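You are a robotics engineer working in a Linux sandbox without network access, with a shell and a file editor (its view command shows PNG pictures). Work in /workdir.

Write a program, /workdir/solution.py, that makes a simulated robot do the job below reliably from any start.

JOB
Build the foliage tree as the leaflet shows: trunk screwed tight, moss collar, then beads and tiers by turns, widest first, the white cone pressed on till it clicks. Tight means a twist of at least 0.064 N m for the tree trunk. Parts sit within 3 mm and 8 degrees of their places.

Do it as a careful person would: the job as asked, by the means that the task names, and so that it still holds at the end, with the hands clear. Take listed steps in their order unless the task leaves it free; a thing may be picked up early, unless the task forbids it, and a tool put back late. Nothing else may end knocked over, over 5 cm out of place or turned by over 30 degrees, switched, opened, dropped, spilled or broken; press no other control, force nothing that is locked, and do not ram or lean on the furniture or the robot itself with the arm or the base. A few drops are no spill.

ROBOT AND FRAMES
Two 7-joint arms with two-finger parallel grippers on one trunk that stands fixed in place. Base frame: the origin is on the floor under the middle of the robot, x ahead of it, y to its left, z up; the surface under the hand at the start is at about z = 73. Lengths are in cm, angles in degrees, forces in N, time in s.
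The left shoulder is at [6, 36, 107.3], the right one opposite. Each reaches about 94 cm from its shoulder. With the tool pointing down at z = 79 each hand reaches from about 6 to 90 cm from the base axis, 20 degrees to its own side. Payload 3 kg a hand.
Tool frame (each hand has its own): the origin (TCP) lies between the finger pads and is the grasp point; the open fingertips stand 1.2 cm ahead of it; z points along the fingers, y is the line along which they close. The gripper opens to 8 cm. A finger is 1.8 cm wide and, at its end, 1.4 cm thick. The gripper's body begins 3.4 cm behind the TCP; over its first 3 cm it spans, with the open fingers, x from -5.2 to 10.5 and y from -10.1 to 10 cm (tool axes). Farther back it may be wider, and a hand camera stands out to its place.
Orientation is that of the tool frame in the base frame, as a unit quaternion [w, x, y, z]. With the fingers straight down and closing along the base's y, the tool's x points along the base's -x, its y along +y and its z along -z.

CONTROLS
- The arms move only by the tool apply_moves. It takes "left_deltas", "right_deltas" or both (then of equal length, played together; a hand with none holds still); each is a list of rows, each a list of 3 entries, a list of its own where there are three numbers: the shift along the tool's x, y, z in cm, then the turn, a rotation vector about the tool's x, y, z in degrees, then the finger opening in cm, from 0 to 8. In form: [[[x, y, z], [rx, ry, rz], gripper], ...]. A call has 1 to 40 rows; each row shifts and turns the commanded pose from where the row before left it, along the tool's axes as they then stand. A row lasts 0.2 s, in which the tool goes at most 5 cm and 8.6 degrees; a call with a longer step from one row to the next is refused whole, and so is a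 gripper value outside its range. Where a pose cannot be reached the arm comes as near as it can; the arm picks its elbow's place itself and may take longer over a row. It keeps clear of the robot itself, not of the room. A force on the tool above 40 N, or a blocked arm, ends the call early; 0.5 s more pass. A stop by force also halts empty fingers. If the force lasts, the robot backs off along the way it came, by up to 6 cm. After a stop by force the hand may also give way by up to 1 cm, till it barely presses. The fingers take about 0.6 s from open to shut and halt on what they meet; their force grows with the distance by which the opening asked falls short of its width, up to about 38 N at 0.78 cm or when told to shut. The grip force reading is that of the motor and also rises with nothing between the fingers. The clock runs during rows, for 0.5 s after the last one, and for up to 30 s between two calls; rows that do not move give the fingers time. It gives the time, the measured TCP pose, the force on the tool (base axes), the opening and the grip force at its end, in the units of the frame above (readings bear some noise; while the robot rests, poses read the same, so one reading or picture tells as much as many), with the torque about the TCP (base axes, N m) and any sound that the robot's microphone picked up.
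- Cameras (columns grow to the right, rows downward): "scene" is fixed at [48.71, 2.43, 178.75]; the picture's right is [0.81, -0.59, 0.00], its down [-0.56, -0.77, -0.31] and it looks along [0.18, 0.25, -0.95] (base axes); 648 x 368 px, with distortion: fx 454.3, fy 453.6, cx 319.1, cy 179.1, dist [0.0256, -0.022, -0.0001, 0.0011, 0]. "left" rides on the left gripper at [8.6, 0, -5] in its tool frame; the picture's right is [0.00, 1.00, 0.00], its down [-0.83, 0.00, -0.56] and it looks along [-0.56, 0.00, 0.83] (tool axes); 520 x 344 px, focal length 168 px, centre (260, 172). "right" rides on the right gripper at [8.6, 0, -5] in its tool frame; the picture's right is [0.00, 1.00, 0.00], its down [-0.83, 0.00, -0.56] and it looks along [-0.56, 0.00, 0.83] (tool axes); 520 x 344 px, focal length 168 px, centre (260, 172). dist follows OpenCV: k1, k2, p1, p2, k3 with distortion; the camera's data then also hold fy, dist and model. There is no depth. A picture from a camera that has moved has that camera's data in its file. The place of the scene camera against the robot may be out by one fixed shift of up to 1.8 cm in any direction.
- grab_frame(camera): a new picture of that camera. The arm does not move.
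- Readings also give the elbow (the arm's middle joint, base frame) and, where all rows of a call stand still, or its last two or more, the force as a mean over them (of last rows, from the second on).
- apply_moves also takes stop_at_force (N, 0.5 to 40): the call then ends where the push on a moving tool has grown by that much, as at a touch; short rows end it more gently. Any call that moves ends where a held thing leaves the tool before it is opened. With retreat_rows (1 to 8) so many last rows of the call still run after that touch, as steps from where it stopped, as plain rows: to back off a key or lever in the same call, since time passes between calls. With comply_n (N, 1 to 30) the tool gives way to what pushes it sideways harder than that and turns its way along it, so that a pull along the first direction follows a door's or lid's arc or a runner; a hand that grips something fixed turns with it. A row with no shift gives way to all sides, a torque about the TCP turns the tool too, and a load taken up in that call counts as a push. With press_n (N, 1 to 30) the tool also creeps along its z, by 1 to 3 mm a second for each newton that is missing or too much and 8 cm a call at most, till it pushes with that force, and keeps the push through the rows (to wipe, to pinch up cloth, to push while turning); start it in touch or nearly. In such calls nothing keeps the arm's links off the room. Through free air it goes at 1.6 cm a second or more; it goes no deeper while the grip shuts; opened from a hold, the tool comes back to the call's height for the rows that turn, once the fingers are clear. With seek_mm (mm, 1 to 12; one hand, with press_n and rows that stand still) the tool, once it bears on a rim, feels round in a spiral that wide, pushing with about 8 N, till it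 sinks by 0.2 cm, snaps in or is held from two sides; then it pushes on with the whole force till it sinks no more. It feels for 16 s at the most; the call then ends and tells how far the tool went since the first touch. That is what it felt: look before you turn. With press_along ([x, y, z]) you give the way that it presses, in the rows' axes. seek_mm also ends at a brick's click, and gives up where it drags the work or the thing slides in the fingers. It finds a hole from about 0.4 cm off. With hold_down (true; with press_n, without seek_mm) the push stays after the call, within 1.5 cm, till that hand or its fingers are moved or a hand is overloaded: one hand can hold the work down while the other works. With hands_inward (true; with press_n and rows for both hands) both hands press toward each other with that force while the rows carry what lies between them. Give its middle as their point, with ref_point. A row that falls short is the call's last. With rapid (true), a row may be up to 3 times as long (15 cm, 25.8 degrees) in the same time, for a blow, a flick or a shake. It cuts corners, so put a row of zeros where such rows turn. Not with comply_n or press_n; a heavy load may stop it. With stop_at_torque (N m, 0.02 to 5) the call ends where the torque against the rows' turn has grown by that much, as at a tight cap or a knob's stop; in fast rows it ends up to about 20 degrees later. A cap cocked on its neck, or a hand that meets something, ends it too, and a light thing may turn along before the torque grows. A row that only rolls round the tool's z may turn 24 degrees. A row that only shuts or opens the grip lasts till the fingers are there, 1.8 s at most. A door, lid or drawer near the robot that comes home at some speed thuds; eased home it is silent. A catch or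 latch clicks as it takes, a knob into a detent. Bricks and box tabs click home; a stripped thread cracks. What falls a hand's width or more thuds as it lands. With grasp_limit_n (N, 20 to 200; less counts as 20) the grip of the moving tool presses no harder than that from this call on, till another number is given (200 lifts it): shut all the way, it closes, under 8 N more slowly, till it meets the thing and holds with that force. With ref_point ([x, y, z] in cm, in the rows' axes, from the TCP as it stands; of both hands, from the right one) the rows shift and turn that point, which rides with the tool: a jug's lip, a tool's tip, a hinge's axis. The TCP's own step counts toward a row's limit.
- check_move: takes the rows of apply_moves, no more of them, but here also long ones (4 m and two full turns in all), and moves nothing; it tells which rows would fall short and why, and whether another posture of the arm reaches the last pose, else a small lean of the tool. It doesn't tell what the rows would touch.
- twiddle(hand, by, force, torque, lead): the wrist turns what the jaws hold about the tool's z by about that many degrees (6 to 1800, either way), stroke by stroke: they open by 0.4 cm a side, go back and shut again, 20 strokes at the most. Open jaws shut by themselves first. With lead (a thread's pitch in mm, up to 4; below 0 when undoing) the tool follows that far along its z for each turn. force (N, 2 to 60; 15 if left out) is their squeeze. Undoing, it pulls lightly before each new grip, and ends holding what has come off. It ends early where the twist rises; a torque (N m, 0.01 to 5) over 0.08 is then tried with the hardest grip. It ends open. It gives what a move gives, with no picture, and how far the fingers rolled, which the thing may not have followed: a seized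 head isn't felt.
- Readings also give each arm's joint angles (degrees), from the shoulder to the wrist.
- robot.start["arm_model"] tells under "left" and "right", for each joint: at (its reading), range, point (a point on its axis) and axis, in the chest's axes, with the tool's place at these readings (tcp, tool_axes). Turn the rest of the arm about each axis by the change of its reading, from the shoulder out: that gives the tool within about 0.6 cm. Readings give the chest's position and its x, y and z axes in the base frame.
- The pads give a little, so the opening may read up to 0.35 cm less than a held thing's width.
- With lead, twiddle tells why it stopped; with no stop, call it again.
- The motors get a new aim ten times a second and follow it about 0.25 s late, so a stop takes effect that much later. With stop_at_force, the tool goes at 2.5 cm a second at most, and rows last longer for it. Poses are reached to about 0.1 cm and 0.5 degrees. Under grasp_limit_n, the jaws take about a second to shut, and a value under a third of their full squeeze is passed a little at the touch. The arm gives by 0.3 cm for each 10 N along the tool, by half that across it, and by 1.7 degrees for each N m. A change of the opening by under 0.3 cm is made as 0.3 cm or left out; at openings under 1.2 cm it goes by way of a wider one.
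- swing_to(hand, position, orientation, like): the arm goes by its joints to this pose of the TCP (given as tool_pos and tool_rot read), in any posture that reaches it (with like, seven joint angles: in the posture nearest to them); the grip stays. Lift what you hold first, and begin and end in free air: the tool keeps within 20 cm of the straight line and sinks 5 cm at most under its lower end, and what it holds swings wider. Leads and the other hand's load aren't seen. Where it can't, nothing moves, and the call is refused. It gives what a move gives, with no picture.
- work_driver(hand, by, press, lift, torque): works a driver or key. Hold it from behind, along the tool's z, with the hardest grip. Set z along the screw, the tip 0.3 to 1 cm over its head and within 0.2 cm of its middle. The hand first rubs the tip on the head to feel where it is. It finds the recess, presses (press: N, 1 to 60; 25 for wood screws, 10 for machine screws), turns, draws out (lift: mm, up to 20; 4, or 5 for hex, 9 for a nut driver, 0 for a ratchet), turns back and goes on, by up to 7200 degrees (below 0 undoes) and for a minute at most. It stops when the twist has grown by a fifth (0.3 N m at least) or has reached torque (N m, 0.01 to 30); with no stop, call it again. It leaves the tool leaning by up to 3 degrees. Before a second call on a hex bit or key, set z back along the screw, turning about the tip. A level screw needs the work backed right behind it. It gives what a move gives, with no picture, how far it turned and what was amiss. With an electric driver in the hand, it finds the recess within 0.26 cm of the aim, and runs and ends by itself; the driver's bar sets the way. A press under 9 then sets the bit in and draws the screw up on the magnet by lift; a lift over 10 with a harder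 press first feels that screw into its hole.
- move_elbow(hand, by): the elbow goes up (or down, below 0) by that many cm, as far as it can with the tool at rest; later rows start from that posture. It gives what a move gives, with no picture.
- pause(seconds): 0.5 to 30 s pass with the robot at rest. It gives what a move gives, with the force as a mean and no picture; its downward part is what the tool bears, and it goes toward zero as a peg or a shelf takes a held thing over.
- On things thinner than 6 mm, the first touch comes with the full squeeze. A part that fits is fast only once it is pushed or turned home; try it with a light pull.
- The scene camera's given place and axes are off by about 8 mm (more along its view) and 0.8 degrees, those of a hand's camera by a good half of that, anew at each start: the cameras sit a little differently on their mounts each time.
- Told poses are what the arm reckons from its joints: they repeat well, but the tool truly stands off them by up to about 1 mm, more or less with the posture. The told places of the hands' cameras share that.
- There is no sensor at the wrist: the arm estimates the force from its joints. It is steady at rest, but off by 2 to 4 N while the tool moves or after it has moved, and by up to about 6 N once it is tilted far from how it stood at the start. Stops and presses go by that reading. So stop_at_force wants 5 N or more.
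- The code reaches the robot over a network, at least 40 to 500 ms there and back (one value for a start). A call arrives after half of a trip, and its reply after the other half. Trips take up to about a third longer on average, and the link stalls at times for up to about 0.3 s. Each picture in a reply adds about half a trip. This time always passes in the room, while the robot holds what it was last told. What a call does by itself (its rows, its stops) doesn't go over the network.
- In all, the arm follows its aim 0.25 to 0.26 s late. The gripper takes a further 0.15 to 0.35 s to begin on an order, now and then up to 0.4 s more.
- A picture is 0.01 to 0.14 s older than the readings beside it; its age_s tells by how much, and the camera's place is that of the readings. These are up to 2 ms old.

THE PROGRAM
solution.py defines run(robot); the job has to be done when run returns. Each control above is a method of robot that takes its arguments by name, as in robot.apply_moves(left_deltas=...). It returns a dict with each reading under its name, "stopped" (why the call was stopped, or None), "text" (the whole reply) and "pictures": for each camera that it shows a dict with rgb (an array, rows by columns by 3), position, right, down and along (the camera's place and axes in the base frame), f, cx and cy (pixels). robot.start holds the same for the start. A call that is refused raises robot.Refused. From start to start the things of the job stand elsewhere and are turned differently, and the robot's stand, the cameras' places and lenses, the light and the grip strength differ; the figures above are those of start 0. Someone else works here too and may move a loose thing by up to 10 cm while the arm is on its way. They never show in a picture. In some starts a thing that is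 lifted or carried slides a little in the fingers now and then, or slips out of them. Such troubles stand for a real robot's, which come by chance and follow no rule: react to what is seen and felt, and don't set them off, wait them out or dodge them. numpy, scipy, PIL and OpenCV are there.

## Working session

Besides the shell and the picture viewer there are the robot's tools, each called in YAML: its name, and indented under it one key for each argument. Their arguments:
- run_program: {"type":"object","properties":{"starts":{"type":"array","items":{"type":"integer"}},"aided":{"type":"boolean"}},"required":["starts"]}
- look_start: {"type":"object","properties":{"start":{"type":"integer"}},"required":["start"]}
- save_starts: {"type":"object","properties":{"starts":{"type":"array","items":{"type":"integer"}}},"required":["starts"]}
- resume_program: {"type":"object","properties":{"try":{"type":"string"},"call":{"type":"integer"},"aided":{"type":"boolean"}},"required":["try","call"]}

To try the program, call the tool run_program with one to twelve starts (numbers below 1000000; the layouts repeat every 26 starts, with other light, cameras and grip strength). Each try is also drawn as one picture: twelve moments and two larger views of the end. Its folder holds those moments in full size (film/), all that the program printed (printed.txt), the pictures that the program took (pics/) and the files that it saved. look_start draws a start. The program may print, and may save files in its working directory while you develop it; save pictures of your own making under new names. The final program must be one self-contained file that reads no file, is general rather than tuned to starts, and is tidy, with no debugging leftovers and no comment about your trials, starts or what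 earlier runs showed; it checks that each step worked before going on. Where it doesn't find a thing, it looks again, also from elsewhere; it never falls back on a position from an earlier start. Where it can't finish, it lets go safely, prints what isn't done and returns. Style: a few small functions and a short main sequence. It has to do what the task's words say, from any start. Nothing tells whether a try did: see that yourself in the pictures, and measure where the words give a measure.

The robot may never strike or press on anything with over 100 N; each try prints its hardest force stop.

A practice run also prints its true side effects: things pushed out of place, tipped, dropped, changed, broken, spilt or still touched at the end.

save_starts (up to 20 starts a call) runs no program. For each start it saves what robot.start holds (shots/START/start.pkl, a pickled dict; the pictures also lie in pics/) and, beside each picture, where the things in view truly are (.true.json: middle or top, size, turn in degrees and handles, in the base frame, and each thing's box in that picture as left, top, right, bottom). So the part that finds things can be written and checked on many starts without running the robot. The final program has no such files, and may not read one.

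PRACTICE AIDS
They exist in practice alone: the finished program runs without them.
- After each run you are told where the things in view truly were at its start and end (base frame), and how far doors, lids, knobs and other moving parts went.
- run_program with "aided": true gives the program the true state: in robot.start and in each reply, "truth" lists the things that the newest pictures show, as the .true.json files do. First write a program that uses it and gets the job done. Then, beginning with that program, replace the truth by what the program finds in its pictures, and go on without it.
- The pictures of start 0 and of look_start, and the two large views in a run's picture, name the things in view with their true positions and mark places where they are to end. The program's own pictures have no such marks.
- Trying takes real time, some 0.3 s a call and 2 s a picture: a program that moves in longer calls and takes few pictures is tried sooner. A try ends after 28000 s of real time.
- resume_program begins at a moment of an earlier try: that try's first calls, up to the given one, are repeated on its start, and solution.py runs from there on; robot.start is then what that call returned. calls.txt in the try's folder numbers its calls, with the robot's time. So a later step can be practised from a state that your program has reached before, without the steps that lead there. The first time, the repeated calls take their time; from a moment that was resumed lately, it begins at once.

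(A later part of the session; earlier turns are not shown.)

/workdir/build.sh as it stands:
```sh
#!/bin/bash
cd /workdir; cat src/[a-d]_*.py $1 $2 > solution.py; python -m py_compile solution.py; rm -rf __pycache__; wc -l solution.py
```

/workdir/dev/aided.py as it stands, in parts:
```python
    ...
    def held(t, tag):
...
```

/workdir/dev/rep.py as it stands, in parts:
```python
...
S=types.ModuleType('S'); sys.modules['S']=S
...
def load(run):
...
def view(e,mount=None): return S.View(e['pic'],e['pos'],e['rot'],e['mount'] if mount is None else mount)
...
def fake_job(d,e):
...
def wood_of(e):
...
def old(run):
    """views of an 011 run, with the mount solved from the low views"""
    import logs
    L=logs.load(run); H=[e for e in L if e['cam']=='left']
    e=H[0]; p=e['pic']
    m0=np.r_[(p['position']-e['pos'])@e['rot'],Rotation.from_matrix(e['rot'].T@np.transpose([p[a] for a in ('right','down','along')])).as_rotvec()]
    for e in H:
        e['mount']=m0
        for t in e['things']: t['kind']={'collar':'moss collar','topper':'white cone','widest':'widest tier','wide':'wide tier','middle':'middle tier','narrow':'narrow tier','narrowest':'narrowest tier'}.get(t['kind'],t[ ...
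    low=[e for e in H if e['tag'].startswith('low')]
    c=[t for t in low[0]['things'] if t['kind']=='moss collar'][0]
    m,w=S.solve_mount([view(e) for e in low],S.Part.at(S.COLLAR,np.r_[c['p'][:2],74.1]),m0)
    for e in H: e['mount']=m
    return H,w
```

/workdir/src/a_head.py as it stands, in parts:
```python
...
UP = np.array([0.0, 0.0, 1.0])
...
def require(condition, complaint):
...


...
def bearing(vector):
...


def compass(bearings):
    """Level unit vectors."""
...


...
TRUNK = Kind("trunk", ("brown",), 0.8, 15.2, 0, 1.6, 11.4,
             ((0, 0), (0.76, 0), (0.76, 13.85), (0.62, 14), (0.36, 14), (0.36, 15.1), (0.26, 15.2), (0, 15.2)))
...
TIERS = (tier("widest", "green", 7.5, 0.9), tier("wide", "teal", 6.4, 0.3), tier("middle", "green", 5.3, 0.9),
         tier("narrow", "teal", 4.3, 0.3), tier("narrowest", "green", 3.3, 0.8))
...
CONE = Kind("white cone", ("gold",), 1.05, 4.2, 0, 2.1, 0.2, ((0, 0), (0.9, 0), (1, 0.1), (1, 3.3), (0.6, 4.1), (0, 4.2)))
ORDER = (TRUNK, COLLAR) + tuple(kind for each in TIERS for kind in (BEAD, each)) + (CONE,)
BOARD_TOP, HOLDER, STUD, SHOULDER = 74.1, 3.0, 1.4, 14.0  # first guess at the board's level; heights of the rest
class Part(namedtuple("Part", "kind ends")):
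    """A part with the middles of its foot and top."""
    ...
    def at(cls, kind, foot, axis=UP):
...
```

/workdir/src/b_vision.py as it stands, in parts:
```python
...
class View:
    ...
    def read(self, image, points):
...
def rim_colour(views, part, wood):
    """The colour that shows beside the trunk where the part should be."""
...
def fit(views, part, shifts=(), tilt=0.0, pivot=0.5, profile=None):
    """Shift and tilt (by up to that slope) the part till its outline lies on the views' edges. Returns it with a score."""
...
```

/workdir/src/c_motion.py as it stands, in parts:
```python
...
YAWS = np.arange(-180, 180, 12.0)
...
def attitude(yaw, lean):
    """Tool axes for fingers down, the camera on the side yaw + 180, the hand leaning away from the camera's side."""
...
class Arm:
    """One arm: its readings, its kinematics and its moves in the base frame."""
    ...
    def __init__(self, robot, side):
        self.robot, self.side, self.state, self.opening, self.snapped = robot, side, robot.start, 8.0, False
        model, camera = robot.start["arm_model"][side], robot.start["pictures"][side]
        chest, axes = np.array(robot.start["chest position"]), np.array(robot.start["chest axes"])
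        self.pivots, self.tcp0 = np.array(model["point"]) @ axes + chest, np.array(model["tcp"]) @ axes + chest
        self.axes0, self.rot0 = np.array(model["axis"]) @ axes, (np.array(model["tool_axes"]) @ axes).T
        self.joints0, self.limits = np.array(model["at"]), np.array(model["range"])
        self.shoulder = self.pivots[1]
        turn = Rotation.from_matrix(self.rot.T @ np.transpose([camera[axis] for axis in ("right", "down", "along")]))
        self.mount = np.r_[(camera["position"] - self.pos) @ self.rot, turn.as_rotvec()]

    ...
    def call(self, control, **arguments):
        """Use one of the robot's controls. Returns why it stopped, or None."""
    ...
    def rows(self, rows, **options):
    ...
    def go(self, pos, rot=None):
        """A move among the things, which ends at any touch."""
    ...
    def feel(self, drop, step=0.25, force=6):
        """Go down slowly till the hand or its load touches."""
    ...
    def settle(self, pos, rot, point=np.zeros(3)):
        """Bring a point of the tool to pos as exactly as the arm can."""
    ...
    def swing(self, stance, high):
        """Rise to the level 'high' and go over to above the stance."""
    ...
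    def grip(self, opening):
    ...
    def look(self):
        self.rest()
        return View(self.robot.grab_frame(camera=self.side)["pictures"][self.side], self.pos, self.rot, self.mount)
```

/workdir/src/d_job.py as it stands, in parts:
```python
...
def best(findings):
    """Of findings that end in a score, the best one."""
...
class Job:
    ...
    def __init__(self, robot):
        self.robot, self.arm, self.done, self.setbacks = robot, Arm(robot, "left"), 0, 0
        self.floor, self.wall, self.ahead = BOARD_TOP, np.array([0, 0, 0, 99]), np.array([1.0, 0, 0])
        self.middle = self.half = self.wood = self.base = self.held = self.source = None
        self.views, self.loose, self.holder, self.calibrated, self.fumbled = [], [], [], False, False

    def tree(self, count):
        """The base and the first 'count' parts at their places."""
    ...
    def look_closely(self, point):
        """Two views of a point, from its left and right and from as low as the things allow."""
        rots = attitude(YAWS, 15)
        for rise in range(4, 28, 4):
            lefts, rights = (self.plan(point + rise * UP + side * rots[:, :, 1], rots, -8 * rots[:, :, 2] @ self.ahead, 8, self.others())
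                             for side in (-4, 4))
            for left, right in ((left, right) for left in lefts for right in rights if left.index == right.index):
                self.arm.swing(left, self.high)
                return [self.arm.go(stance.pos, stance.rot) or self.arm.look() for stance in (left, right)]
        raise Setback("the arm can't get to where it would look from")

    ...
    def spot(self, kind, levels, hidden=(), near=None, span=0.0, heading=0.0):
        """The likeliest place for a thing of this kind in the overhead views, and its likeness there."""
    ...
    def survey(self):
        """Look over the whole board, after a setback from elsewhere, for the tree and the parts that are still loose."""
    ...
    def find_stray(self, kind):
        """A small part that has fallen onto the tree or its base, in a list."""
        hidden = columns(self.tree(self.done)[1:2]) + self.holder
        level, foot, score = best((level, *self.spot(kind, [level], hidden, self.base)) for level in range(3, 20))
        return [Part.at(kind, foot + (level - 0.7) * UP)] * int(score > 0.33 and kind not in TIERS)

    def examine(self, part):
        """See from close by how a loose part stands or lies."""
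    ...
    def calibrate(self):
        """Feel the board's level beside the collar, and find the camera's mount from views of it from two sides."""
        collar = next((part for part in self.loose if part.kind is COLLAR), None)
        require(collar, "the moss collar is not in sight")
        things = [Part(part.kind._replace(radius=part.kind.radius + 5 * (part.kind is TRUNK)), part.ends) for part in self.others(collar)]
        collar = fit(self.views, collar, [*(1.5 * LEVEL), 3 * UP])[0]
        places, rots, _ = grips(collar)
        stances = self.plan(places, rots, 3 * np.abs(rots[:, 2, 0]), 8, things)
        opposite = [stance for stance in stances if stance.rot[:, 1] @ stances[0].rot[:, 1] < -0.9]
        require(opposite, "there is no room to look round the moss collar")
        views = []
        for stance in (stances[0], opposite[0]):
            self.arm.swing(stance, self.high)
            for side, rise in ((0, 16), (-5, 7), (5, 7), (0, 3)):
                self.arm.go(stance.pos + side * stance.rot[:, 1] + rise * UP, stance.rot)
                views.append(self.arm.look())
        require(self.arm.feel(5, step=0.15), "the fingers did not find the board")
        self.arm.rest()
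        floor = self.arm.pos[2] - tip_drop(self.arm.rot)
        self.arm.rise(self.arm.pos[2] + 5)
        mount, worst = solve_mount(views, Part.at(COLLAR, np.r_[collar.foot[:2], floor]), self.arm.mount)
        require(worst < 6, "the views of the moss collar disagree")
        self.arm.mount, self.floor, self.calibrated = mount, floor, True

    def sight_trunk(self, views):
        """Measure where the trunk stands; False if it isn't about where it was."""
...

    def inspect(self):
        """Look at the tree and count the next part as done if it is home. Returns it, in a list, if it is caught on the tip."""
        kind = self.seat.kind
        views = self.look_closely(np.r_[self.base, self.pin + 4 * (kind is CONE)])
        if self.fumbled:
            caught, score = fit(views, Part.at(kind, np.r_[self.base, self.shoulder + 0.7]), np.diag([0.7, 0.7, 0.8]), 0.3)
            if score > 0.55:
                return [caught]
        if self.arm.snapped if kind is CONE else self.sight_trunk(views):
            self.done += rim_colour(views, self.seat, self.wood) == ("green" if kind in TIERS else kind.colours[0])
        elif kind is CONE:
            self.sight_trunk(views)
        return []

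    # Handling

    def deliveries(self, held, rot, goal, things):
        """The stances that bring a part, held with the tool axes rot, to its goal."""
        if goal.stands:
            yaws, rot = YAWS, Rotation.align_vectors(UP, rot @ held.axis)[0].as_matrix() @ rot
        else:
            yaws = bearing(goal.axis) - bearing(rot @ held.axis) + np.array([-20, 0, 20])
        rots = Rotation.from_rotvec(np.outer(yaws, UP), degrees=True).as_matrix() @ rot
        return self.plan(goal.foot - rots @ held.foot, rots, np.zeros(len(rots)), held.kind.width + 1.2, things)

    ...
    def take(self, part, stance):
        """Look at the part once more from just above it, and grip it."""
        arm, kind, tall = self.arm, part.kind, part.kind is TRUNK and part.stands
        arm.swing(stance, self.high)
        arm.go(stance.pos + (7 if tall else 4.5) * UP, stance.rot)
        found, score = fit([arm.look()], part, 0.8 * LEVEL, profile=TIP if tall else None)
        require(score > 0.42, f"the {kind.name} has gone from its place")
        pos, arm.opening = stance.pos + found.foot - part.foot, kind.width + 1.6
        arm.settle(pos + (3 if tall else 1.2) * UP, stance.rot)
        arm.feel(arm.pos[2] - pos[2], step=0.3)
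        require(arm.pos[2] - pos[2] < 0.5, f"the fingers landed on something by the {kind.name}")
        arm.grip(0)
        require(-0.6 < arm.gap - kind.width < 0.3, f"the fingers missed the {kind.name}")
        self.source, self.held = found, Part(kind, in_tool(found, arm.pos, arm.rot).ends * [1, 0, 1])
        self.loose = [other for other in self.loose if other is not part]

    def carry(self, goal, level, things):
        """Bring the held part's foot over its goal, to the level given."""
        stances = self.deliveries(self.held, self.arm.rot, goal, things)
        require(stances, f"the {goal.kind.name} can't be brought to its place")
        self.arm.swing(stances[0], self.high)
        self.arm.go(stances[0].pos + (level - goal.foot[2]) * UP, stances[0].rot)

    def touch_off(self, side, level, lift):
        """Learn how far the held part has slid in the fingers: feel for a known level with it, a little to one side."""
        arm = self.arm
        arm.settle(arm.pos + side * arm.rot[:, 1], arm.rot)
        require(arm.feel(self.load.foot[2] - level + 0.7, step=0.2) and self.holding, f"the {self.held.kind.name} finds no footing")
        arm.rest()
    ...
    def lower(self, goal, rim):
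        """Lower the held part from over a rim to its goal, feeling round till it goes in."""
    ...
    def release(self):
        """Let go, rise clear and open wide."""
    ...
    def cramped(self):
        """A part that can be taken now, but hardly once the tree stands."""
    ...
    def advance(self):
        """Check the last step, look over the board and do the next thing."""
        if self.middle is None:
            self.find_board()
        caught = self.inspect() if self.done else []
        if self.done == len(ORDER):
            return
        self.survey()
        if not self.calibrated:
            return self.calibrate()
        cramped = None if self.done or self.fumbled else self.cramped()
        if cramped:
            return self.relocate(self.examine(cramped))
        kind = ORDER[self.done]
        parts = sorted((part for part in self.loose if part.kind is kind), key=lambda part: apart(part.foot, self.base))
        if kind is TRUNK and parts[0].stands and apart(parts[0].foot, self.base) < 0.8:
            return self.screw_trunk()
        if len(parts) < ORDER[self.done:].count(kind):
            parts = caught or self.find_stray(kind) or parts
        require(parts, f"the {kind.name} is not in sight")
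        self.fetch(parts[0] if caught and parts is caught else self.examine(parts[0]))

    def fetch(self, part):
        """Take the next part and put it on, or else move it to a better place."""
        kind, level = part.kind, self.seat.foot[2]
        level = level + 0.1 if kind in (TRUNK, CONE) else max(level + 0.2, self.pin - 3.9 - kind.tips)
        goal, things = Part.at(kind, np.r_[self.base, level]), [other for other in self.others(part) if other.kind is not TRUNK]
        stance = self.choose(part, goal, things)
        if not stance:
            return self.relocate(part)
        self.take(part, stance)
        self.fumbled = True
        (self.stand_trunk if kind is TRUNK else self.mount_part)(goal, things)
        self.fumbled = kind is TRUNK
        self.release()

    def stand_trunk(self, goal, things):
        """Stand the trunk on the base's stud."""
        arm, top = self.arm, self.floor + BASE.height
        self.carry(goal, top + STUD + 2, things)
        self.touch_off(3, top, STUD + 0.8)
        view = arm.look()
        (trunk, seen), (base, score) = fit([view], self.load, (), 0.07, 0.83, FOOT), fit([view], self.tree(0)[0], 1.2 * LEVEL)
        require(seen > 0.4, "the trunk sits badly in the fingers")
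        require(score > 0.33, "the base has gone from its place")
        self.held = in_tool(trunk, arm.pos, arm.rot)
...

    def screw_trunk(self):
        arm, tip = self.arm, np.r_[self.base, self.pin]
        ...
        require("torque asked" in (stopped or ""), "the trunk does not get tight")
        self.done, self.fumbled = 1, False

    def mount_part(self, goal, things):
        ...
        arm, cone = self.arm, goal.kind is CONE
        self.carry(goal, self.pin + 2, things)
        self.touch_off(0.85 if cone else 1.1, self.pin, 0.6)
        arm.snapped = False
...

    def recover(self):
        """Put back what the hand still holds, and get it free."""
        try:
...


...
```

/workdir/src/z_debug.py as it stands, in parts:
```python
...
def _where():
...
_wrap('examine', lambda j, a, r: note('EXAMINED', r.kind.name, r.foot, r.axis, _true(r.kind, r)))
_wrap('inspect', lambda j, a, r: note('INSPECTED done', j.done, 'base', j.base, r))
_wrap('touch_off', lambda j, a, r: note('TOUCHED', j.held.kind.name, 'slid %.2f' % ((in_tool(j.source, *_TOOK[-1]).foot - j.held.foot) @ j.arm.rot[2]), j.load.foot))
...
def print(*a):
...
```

```bash
cd /workdir; python - <<'E'
def sub(f,a,b):
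    s=open(f).read(); assert s.count(a)==1,(f,a,s.count(a)); open(f,'w').write(s.replace(a,b))
D='src/d_job.py'
sub(D,'''        if goal.stands:
            yaws, rot = YAWS, Rotation.align_vectors(UP, rot @ held.axis)[0].as_matrix() @ rot
        else:
            yaws = bearing(goal.axis) - bearing(rot @ held.axis) + np.array([-20, 0, 20])
        rots = Rotation.from_rotvec(np.outer(yaws, UP), degrees=True).as_matrix() @ rot
''','''        heading = bearing(rot @ held.axis)
        axis, yaws = (UP, YAWS) if goal.stands else (compass(heading), bearing(goal.axis) - heading + np.array([-20, 0, 20]))
        turns = Rotation.from_rotvec(np.outer(yaws, UP), degrees=True) * Rotation.align_vectors(axis, rot @ held.axis)[0]
        rots = turns.as_matrix() @ rot
''')
sub(D,'''bring a part, held with the tool axes rot, to''','''bring a part, taken with the tool axes rot, to''')
sub(D,'''self.source, self.held = found, Part(''','''self.source, self.taken, self.held = found, arm.rot, Part(''')
sub(D,'self.held = self.source = None','self.held = self.source = self.taken = None')
sub(D,'''    def carry(self, goal, level, things):
        """Bring the held part's foot over its goal, to the level given."""
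        stances = self.deliveries(self.held, self.arm.rot, goal, things)
        require(stances, f"the {goal.kind.name} can't be brought to its place")
        self.arm.swing(stances[0], self.high)
        self.arm.go(stances[0].pos + (level - goal.foot[2]) * UP, stances[0].rot)

    def touch_off(self, side, level, lift):
        """Learn how far the held part has slid in the fingers: feel for a known level with it, a little to one side."""
        arm = self.arm
        arm.settle(arm.pos + side * arm.rot[:, 1], arm.rot)
''','''    def carry(self, goal, level, things, side=0.0):
        """Bring the held part's foot to a level over its goal, or that far to one side of it."""
        stances = self.deliveries(self.held, self.taken, goal, things)
        require(stances, f"the {goal.kind.name} can't be brought to its place")
        self.arm.swing(stances[0], self.high)
        self.arm.settle(np.r_[goal.foot[:2], level] + side * stances[0].rot[:, 1], stances[0].rot, self.held.foot)

    def touch_off(self, level, lift):
        """Feel for a known level with the held part, to learn how far that has slid in the fingers."""
        arm = self.arm
''')
sub(D,'''        self.carry(goal, top + STUD + 2, things)
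        self.touch_off(3, top, STUD + 0.8)''','''        self.carry(goal, top + STUD + 2, things, side=3)
        self.touch_off(top, STUD + 0.8)''')
sub(D,'''        self.carry(goal, self.pin + 2, things)
        self.touch_off(0.85 if cone else 1.1, self.pin, 0.6)''','''        self.carry(goal, self.pin + 2, things, side=0.85 if cone else 1.1)
        self.touch_off(self.pin, 0.6)''')
sub(D,'level = level + 0.1 if kind in','level = level if kind in')
sub(D,'self.fumbled = kind is TRUNK','self.fumbled = False')
sub(D,'None if self.done or self.fumbled else self.cramped()','None if self.done or self.setbacks > 3 else self.cramped()')
sub(D,'''            self.done += rim_colour(views, self.seat, self.wood) == ("green" if kind in TIERS else kind.colours[0])
        elif kind is CONE:
            self.sight_trunk(views)
        return []''','''            if rim_colour(views, self.seat, self.wood) == ("green" if kind in TIERS else kind.colours[0]):
                self.done, self.fumbled = self.done + 1, False
        elif kind is CONE:
            self.sight_trunk(views)
        return []''')
E
cat > src/y_drops.py <<'E'


# ---------------------------------------------------------------- development: drop things on purpose
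_PLANS = __PLANS__
_move = Arm.move
_DROPPED = set()
def _scenario():
    return _PLANS.get(tuple(np.round(LOG.start['pictures']['scene']['position'], 2)))
def _drop_move(self, pos, rot=None, step=3.5, **options):
    plan = self.side == 'left' and JOB.held is not None and _scenario()
    if plan and self.gap > 1 and abs(pos[2] - self.pos[2]) > 4.6:
        where = _where(); key = (JOB.done, 'relocate' in where and JOB.held.kind.name)
        name = JOB.held.kind.name.split()[-1]; way = 'up' if pos[2] > self.pos[2] else 'down'
        rule = plan.get(('s' if key[1] else '') + name)
        if rule and rule[0] == way and key not in _DROPPED and 'carry' in where and 'recover' not in where:
            _DROPPED.add(key)
            rng = np.random.default_rng(LOG.n); share = rng.uniform(*rule[1:3])
            off = np.r_[rng.normal(0, rule[3], 2), 0] if len(rule) > 3 else 0
            _move(self, self.pos + share * (pos - self.pos) + off, rot, step, **options)
            print('TEST DROP', JOB.held.kind.name, JOB.load.foot)
            self.rows([[[0, 0, 0], [0, 0, 0], float(min(8, JOB.held.kind.width + 1))]] + [[[0, 0, 0], [0, 0, 0], float(min(8, JOB.held.kind.width + 1))]] * 3)
            _move(self, np.r_[self.pos[:2], JOB.high])
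            return 'test drop'
    return _move(self, pos, rot, step, **options)
Arm.move = _drop_move
E
cat > dev/mkdrops.py <<'E'
import pickle,sys,numpy as np
plans=eval(open('/workdir/dev/plans.txt').read())
P={}
for s,p in plans.items():
    st=pickle.load(open(f'/workdir/shots/{s}/start.pkl','rb'))
    P[tuple(float(x) for x in np.round(st['pictures']['scene']['position'],2))]=p
assert len(P)==len(plans)
open('/workdir/dev/drops_gen.py','w').write(open('/workdir/src/y_drops.py').read().replace('__PLANS__',repr(P)))
E
sed -i 's/self.rows(\[\[\[0, 0, 0\], \[0, 0, 0\], float(min(8, JOB.held.kind.width + 1))\]\] + .*/self.grip(JOB.held.kind.width + 1.2); self.rest(); self.rest()/; s/            _move(self, np.r_\[self.pos\[:2\], JOB.high\])/            _move(self, np.r_[self.pos[:2], JOB.high]); self.grip(0); self.state["stopped"] = "test drop"/' src/y_drops.py; tail -8 src/y_drops.py
cat > dev/t9.py <<'E'
from rep import *
import time
for run in ('015_start101','015_start105','015_start106'):
    d=load(run); L=d['log']; wood=wood_of(L[1]); out=[]
    for f in d['fits']:
        if f['tag'].endswith('sight_tree') and f['views']==2 and f['score']>0.45:
            e=L[f['pic']]; vs=[view(L[f['pic']-1]),view(e)]
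            j=fake_job(d,e); j.base=f['ends'][0,:2]
            for k in (e['done']+1,e['done']+2):
                if 2<=k<=13:
                    kind=S.ORDER[k-1]
                    p,sc=S.fit(vs,S.Part.at(kind,np.r_[j.base,j.shoulder+0.7]),np.diag([.7,.7,.8]),0.3)
                    out.append(f"{e['done']+1}:{kind.name[:6]} {sc:.2f}")
    print(run,*out)
    i=[i for i,e in enumerate(L) if 'survey' in e['tag']]
    for k in (2,20,38,50):
        t=time.time(); j=survey(d,i[k]); print('  stray', [(p.kind.name,p.foot) for kind in (S.BEAD,S.CONE,S.COLLAR) for p in j.find_stray(kind)] if j.done else '', round(time.time()-t,1))
E
cd dev; python t9.py
```

```text
            off = np.r_[rng.normal(0, rule[3], 2), 0] if len(rule) > 3 else 0
            _move(self, self.pos + share * (pos - self.pos) + off, rot, step, **options)
            print('TEST DROP', JOB.held.kind.name, JOB.load.foot)
            self.grip(JOB.held.kind.width + 1.2); self.rest(); self.rest()
            _move(self, np.r_[self.pos[:2], JOB.high]); self.grip(0); self.state["stopped"] = "test drop"
            return 'test drop'
    return _move(self, pos, rot, step, **options)
Arm.move = _drop_move
015_start101 1:moss c 0.21 1:moss c 0.22 2:moss c 0.23 2:bead 0.35 3:bead 0.34 3:widest 0.49 4:widest 0.51 4:bead 0.40 5:bead 0.39 5:wide t 0.50 6:wide t 0.50 6:bead 0.47 7:bead 0.45 7:middle 0.51 8:middle 0.51 8:bead 0.46 9:bead 0.46 9:narrow 0.51 10:narrow 0.59 10:bead 0.54 11:bead 0.56 11:narrow 0.52 12:narrow 0.72 12:white  0.46 13:white  0.48
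base(68.0,27.8):0.85 trunk(68.0,15.5):0.61 widest ti(82.7,57.5):0.54 wide tier(83.7,-2.8):0.66 middle ti(81.7,11.8):0.44 narrow ti(79.5,42.5):0.50 narrowest(69.7,49.8):0.65 moss coll(67.2,40.0):0.86 bead(72.5,3.2):0.62 bead(70.5,9.0):0.56 bead(80.0,21.8):0.55 bead(79.7,27.5):0.55 bead(79.7,33.5):0.47 white con(85.2,30.5):0.53
  stray  1.1
base(68.0,27.8):0.84 trunk(68.0,15.5):0.59 widest ti(82.2,57.2):0.53 wide tier(84.0,-2.8):0.67 middle ti(81.7,11.8):0.46 narrow ti(79.7,42.5):0.50 narrowest(69.5,50.0):0.65 moss coll(67.0,60.2):0.90 bead(65.7,-2.2):0.75 bead(65.5,-8.5):0.74 bead(65.5,4.5):0.70 bead(72.2,3.2):0.59 bead(70.5,9.0):0.57 white con(85.2,30.5):0.52
  stray  1.1
widest ti(67.7,27.5):0.58 wide tier(83.5,-2.8):0.66 middle ti(81.7,11.8):0.47 narrow ti(79.7,42.5):0.50 narrowest(69.5,50.0):0.62 bead(65.7,-2.2):0.74 bead(65.5,-8.5):0.73 bead(72.2,3.2):0.64 bead(65.5,4.8):0.63 white con(84.7,35.0):0.55
  stray [] 3.6
widest ti(68.0,27.8):0.65 narrow ti(79.2,42.5):0.50 narrowest(69.5,50.0):0.62 bead(65.5,-8.5):0.75 bead(65.7,-2.2):0.73 white con(84.5,34.8):0.51
  stray [] 3.0
015_start105 1:moss c 0.27 1:moss c 0.22 2:moss c 0.24 2:bead 0.33 3:bead 0.38 3:widest 0.50 4:widest 0.54 4:bead 0.46 5:bead 0.44 5:wide t 0.55 6:wide t 0.48 6:bead 0.44 7:bead 0.45 7:middle 0.54 8:middle 0.48 8:bead 0.47 9:bead 0.42 9:narrow 0.51 10:narrow 0.54 10:bead 0.51 11:bead 0.56 11:narrow 0.49 12:narrow 0.67 12:white  0.46 13:white  0.51
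base(67.7,27.8):0.80 trunk(67.5,16.0):0.62 widest ti(82.7,57.8):0.48 wide tier(83.5,-3.0):0.68 middle ti(81.2,11.5):0.45 narrow ti(79.7,42.8):0.56 narrowest(69.5,50.5):0.68 moss coll(67.2,40.2):0.82 bead(72.0,3.0):0.61 bead(79.7,27.5):0.59 bead(70.2,9.0):0.56 bead(79.7,21.8):0.54 bead(79.7,33.2):0.50 white con(85.0,30.5):0.67
  stray  1.1
base(67.7,27.8):0.81 trunk(67.7,27.5):0.55 widest ti(82.7,57.5):0.48 wide tier(83.2,-2.8):0.67 middle ti(81.5,11.5):0.44 narrow ti(79.5,42.5):0.55 narrowest(69.5,50.0):0.64 moss coll(67.2,40.0):0.87 bead(65.2,3.2):0.68 bead(72.0,3.0):0.66 bead(70.2,9.0):0.64 bead(65.2,58.8):0.57 bead(68.2,64.5):0.49 white con(65.2,-3.8):0.41
  stray  1.1
widest ti(67.5,27.0):0.57 wide tier(83.5,-3.0):0.66 middle ti(81.5,11.5):0.47 narrow ti(79.5,42.2):0.54 narrowest(69.5,50.0):0.65 bead(72.2,3.0):0.63 bead(65.5,58.5):0.59 bead(68.2,64.5):0.49 white con(65.2,-3.8):0.45
  stray [] 3.5
widest ti(68.0,27.5):0.64 narrow ti(79.5,42.2):0.54 narrowest(69.5,50.0):0.65 bead(68.5,64.5):0.50 white con(65.5,-3.5):0.48
  stray [] 2.9
015_start106 1:moss c 0.23 1:moss c 0.24 2:moss c 0.25 2:bead 0.39 3:bead 0.34 3:widest 0.46 4:widest 0.46 4:bead 0.44 5:bead 0.36 5:wide t 0.42 6:wide t 0.48 6:bead 0.41 7:bead 0.40 7:middle 0.43 8:middle 0.49 8:bead 0.41 9:bead 0.41 9:narrow 0.47 10:narrow 0.54 10:bead 0.56 11:bead 0.52 11:narrow 0.45 12:narrow 0.72 12:white  0.45 13:white  0.56
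base(67.0,28.5):0.82 trunk(67.0,16.5):0.61 widest ti(82.0,58.5):0.53 wide tier(82.7,-2.0):0.69 middle ti(80.7,12.5):0.45 narrow ti(78.7,43.2):0.55 narrowest(68.7,51.0):0.70 moss coll(66.5,41.0):0.84 bead(71.5,3.8):0.68 bead(79.0,28.2):0.65 bead(79.0,22.5):0.64 bead(69.7,9.8):0.57 bead(79.0,34.0):0.56 white con(84.5,31.2):0.64
  stray  1.2
base(68.0,27.8):0.80 widest ti(82.5,57.5):0.53 wide tier(83.5,-2.8):0.68 middle ti(81.5,11.8):0.46 narrow ti(79.5,42.5):0.55 narrowest(69.5,50.0):0.66 moss coll(67.2,40.0):0.87 bead(64.7,5.8):0.74 bead(72.2,3.0):0.67 bead(70.2,9.0):0.61 bead(79.7,33.2):0.56 bead(65.0,58.0):0.50 white con(68.0,63.8):0.50
  stray [('bead', array([65.45, 17.75, 83.43]))] 4.2
widest ti(68.0,27.2):0.69 middle ti(81.7,11.8):0.46 narrow ti(79.5,42.5):0.55 narrowest(69.5,50.0):0.64 bead(64.7,5.8):0.73 bead(72.2,3.0):0.61 bead(65.0,58.0):0.54 white con(68.0,63.8):0.57
  stray [] 3.3
widest ti(68.0,27.8):0.63 narrowest(69.5,50.0):0.67 bead(65.0,58.0):0.51 white con(68.0,63.8):0.47
  stray [] 2.7
```

```bash
cd /workdir; python - <<'E'
def sub(f,a,b):
    s=open(f).read(); assert s.count(a)==1,(f,a,s.count(a)); open(f,'w').write(s.replace(a,b))
D='src/d_job.py'
s=open(D).read()
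i,j=s.index('    def inspect(self):'),s.index('    # Handling')
s=s[:i]+'''    def inspect(self):
        """Look at the tree, and count the next part as done if it is home."""
        seat, cone = self.seat, ORDER[self.done] is CONE
        views = self.look_closely(np.r_[self.base, self.pin + 4 * cone])
        if self.arm.snapped if cone else self.sight_trunk(views):
            self.done += rim_colour(views, self.seat, self.wood) == ("green" if seat.kind in TIERS else seat.kind.colours[0])

'''+s[j:]
i,j=s.index('    def screw_trunk(self):'),s.index('    def recover(self):')
s=s[:i]+'''    def straddle(self, level, opening, turn=0):
        """Bring the fingers straight down round the trunk's tip, to have their ends at that level."""
        pos, rots = np.r_[self.base, level + 1.2], attitude(YAWS, 0)
        stances = self.plan(pos, rots, -3 * np.abs(rots[:, :, 1] @ compass(turn + 90)), opening, self.tree(0))
        require(stances, "the trunk is out of the hand's reach")
        self.arm.swing(stances[0], self.high)
        self.arm.opening = opening
        self.arm.settle(pos + 4.5 * UP, stances[0].rot)
        self.arm.feel(4.5, step=0.3)

    def screw_trunk(self):
        require(self.sight_trunk(self.look_closely(np.r_[self.base, self.pin + 0.4])), "the trunk is not standing on the base")
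        self.straddle(self.shoulder - 2.2, 6)
        for _ in range(4):
            stopped = self.arm.call("twiddle", hand=self.arm.side, by=1800, force=15, torque=0.11, lead=1.25)
            if stopped:
                break
        self.release()
        require("torque asked" in (stopped or ""), "the trunk does not get tight")
        self.done = 1

    def mount_part(self, goal, things):
        """Thread a ring onto the trunk, to slide home from there, or put the cone on."""
        self.carry(goal, self.pin + 2, things, side=0.85 if goal.kind is CONE else 1.1)
        self.touch_off(self.pin, 0.6)
        self.arm.snapped = False
        self.lower(goal, self.pin)
        if goal.kind is CONE:
            self.press_cone()

    def press_cone(self):
        for force in (25, 35):
            if not self.arm.snapped:
                self.arm.feel(1.2, step=0.1, force=force)
        require(self.arm.snapped, "the cone does not click")

    def free_tip(self):
        """Pinch at the tip from two sides: a fallen ring that is caught there slides home, and the cone gets pressed on."""
        kind, self.fumbled = ORDER[self.done], False
        for turn in (0, 90):
            self.straddle(self.shoulder + kind.tips + (0.5 if kind is CONE else 0.1), kind.width + 2.2, turn)
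            self.arm.grip(kind.width - 0.9)
            caught = self.arm.gap > kind.width - 0.6
            if caught and kind is CONE:
                self.press_cone()
            self.arm.grip(kind.width + 1.4)
            self.release()
            if not caught or kind is CONE:
                return

'''+s[j:]
open(D,'w').write(s)
sub(D,'''        caught = self.inspect() if self.done else []
''','''        if self.done and self.fumbled:
            self.free_tip()
        if self.done:
            self.inspect()
''')
sub(D,'''        if len(parts) < ORDER[self.done:].count(kind):
            parts = caught or self.find_stray(kind) or parts
''','''        if len(parts) < ORDER[self.done:].count(kind) and self.setbacks < 5:
            parts = self.find_stray(kind) + parts
''')
sub(D,'self.fetch(parts[0] if caught and parts is caught else self.examine(parts[0]))','self.fetch(self.examine(parts[0]))')
sub(D,'''        level, foot, score = best((level, *self.spot(kind, [level], hidden, self.base)) for level in range(3, 20))''',
'''        levels = np.arange(3, self.seat.foot[2] - self.floor + 1.5)
        level, foot, score = best((level, *self.spot(kind, [level], hidden, self.base)) for level in levels)''')
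sub(D,'''        self.done = 1
''','''        self.done, self.fumbled = 1, False
''')
sub(D,'''                return [self.arm.go(stance.pos, stance.rot) or self.arm.look() for stance in (left, right)]''',
'''                return [self.arm.look_from(stance.pos, stance.rot) for stance in (left, right)]''')
sub(D,'''                self.arm.go(stance.pos + side * stance.rot[:, 1] + rise * UP, stance.rot)
                views.append(self.arm.look())
''','''                views.append(self.arm.look_from(stance.pos + side * stance.rot[:, 1] + rise * UP, stance.rot))
''')
sub(D,'''        arm.go(stance.pos + (7 if tall else 4.5) * UP, stance.rot)
        found, score = fit([arm.look()], part,''','''        view = arm.look_from(stance.pos + (7 if tall else 4.5) * UP, stance.rot)
        found, score = fit([view], part,''')
sub('src/c_motion.py','''self.pos, self.rot, self.mount)
''','''self.pos, self.rot, self.mount)

    def look_from(self, pos, rot):
        self.go(pos, rot)
        return self.look()
''')
sub('src/z_debug.py',"'base', j.base, r))","'base', j.base))")
E
cat > dev/plans.txt <<'E'
{0:{'trunk':('up',0.3,0.9)},
 1:{'trunk':('down',0.1,0.8)},
 2:{'trunk':('down',0.1,0.8),'sbead':('up',0.5,1.0),'scone':('down',0.1,0.6)},
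 3:{'collar':('down',0.1,0.9),'bead':('down',0.1,0.9),'tier':('down',0.1,0.9),'cone':('down',0.1,0.9)},
 4:{'collar':('up',0.5,1),'bead':('up',0.5,1),'tier':('up',0.5,1),'cone':('up',0.5,1),'scone':('up',0.5,1)},
 5:{'sbead':('down',0.1,0.6),'scone':('up',0.5,1),'bead':('down',0.1,0.9),'cone':('down',0.1,0.9)},
}
E
python dev/mkdrops.py; ./build.sh src/z_debug.py dev/drops_gen.py; tail -5 src/c_motion.py; python -m pyflakes solution.py 2>&1 | head
```

```text
968 solution.py
    def look_from(self, pos, rot):
        self.go(pos, rot)
        return self.look()


python3.13: No module named pyflakes
```

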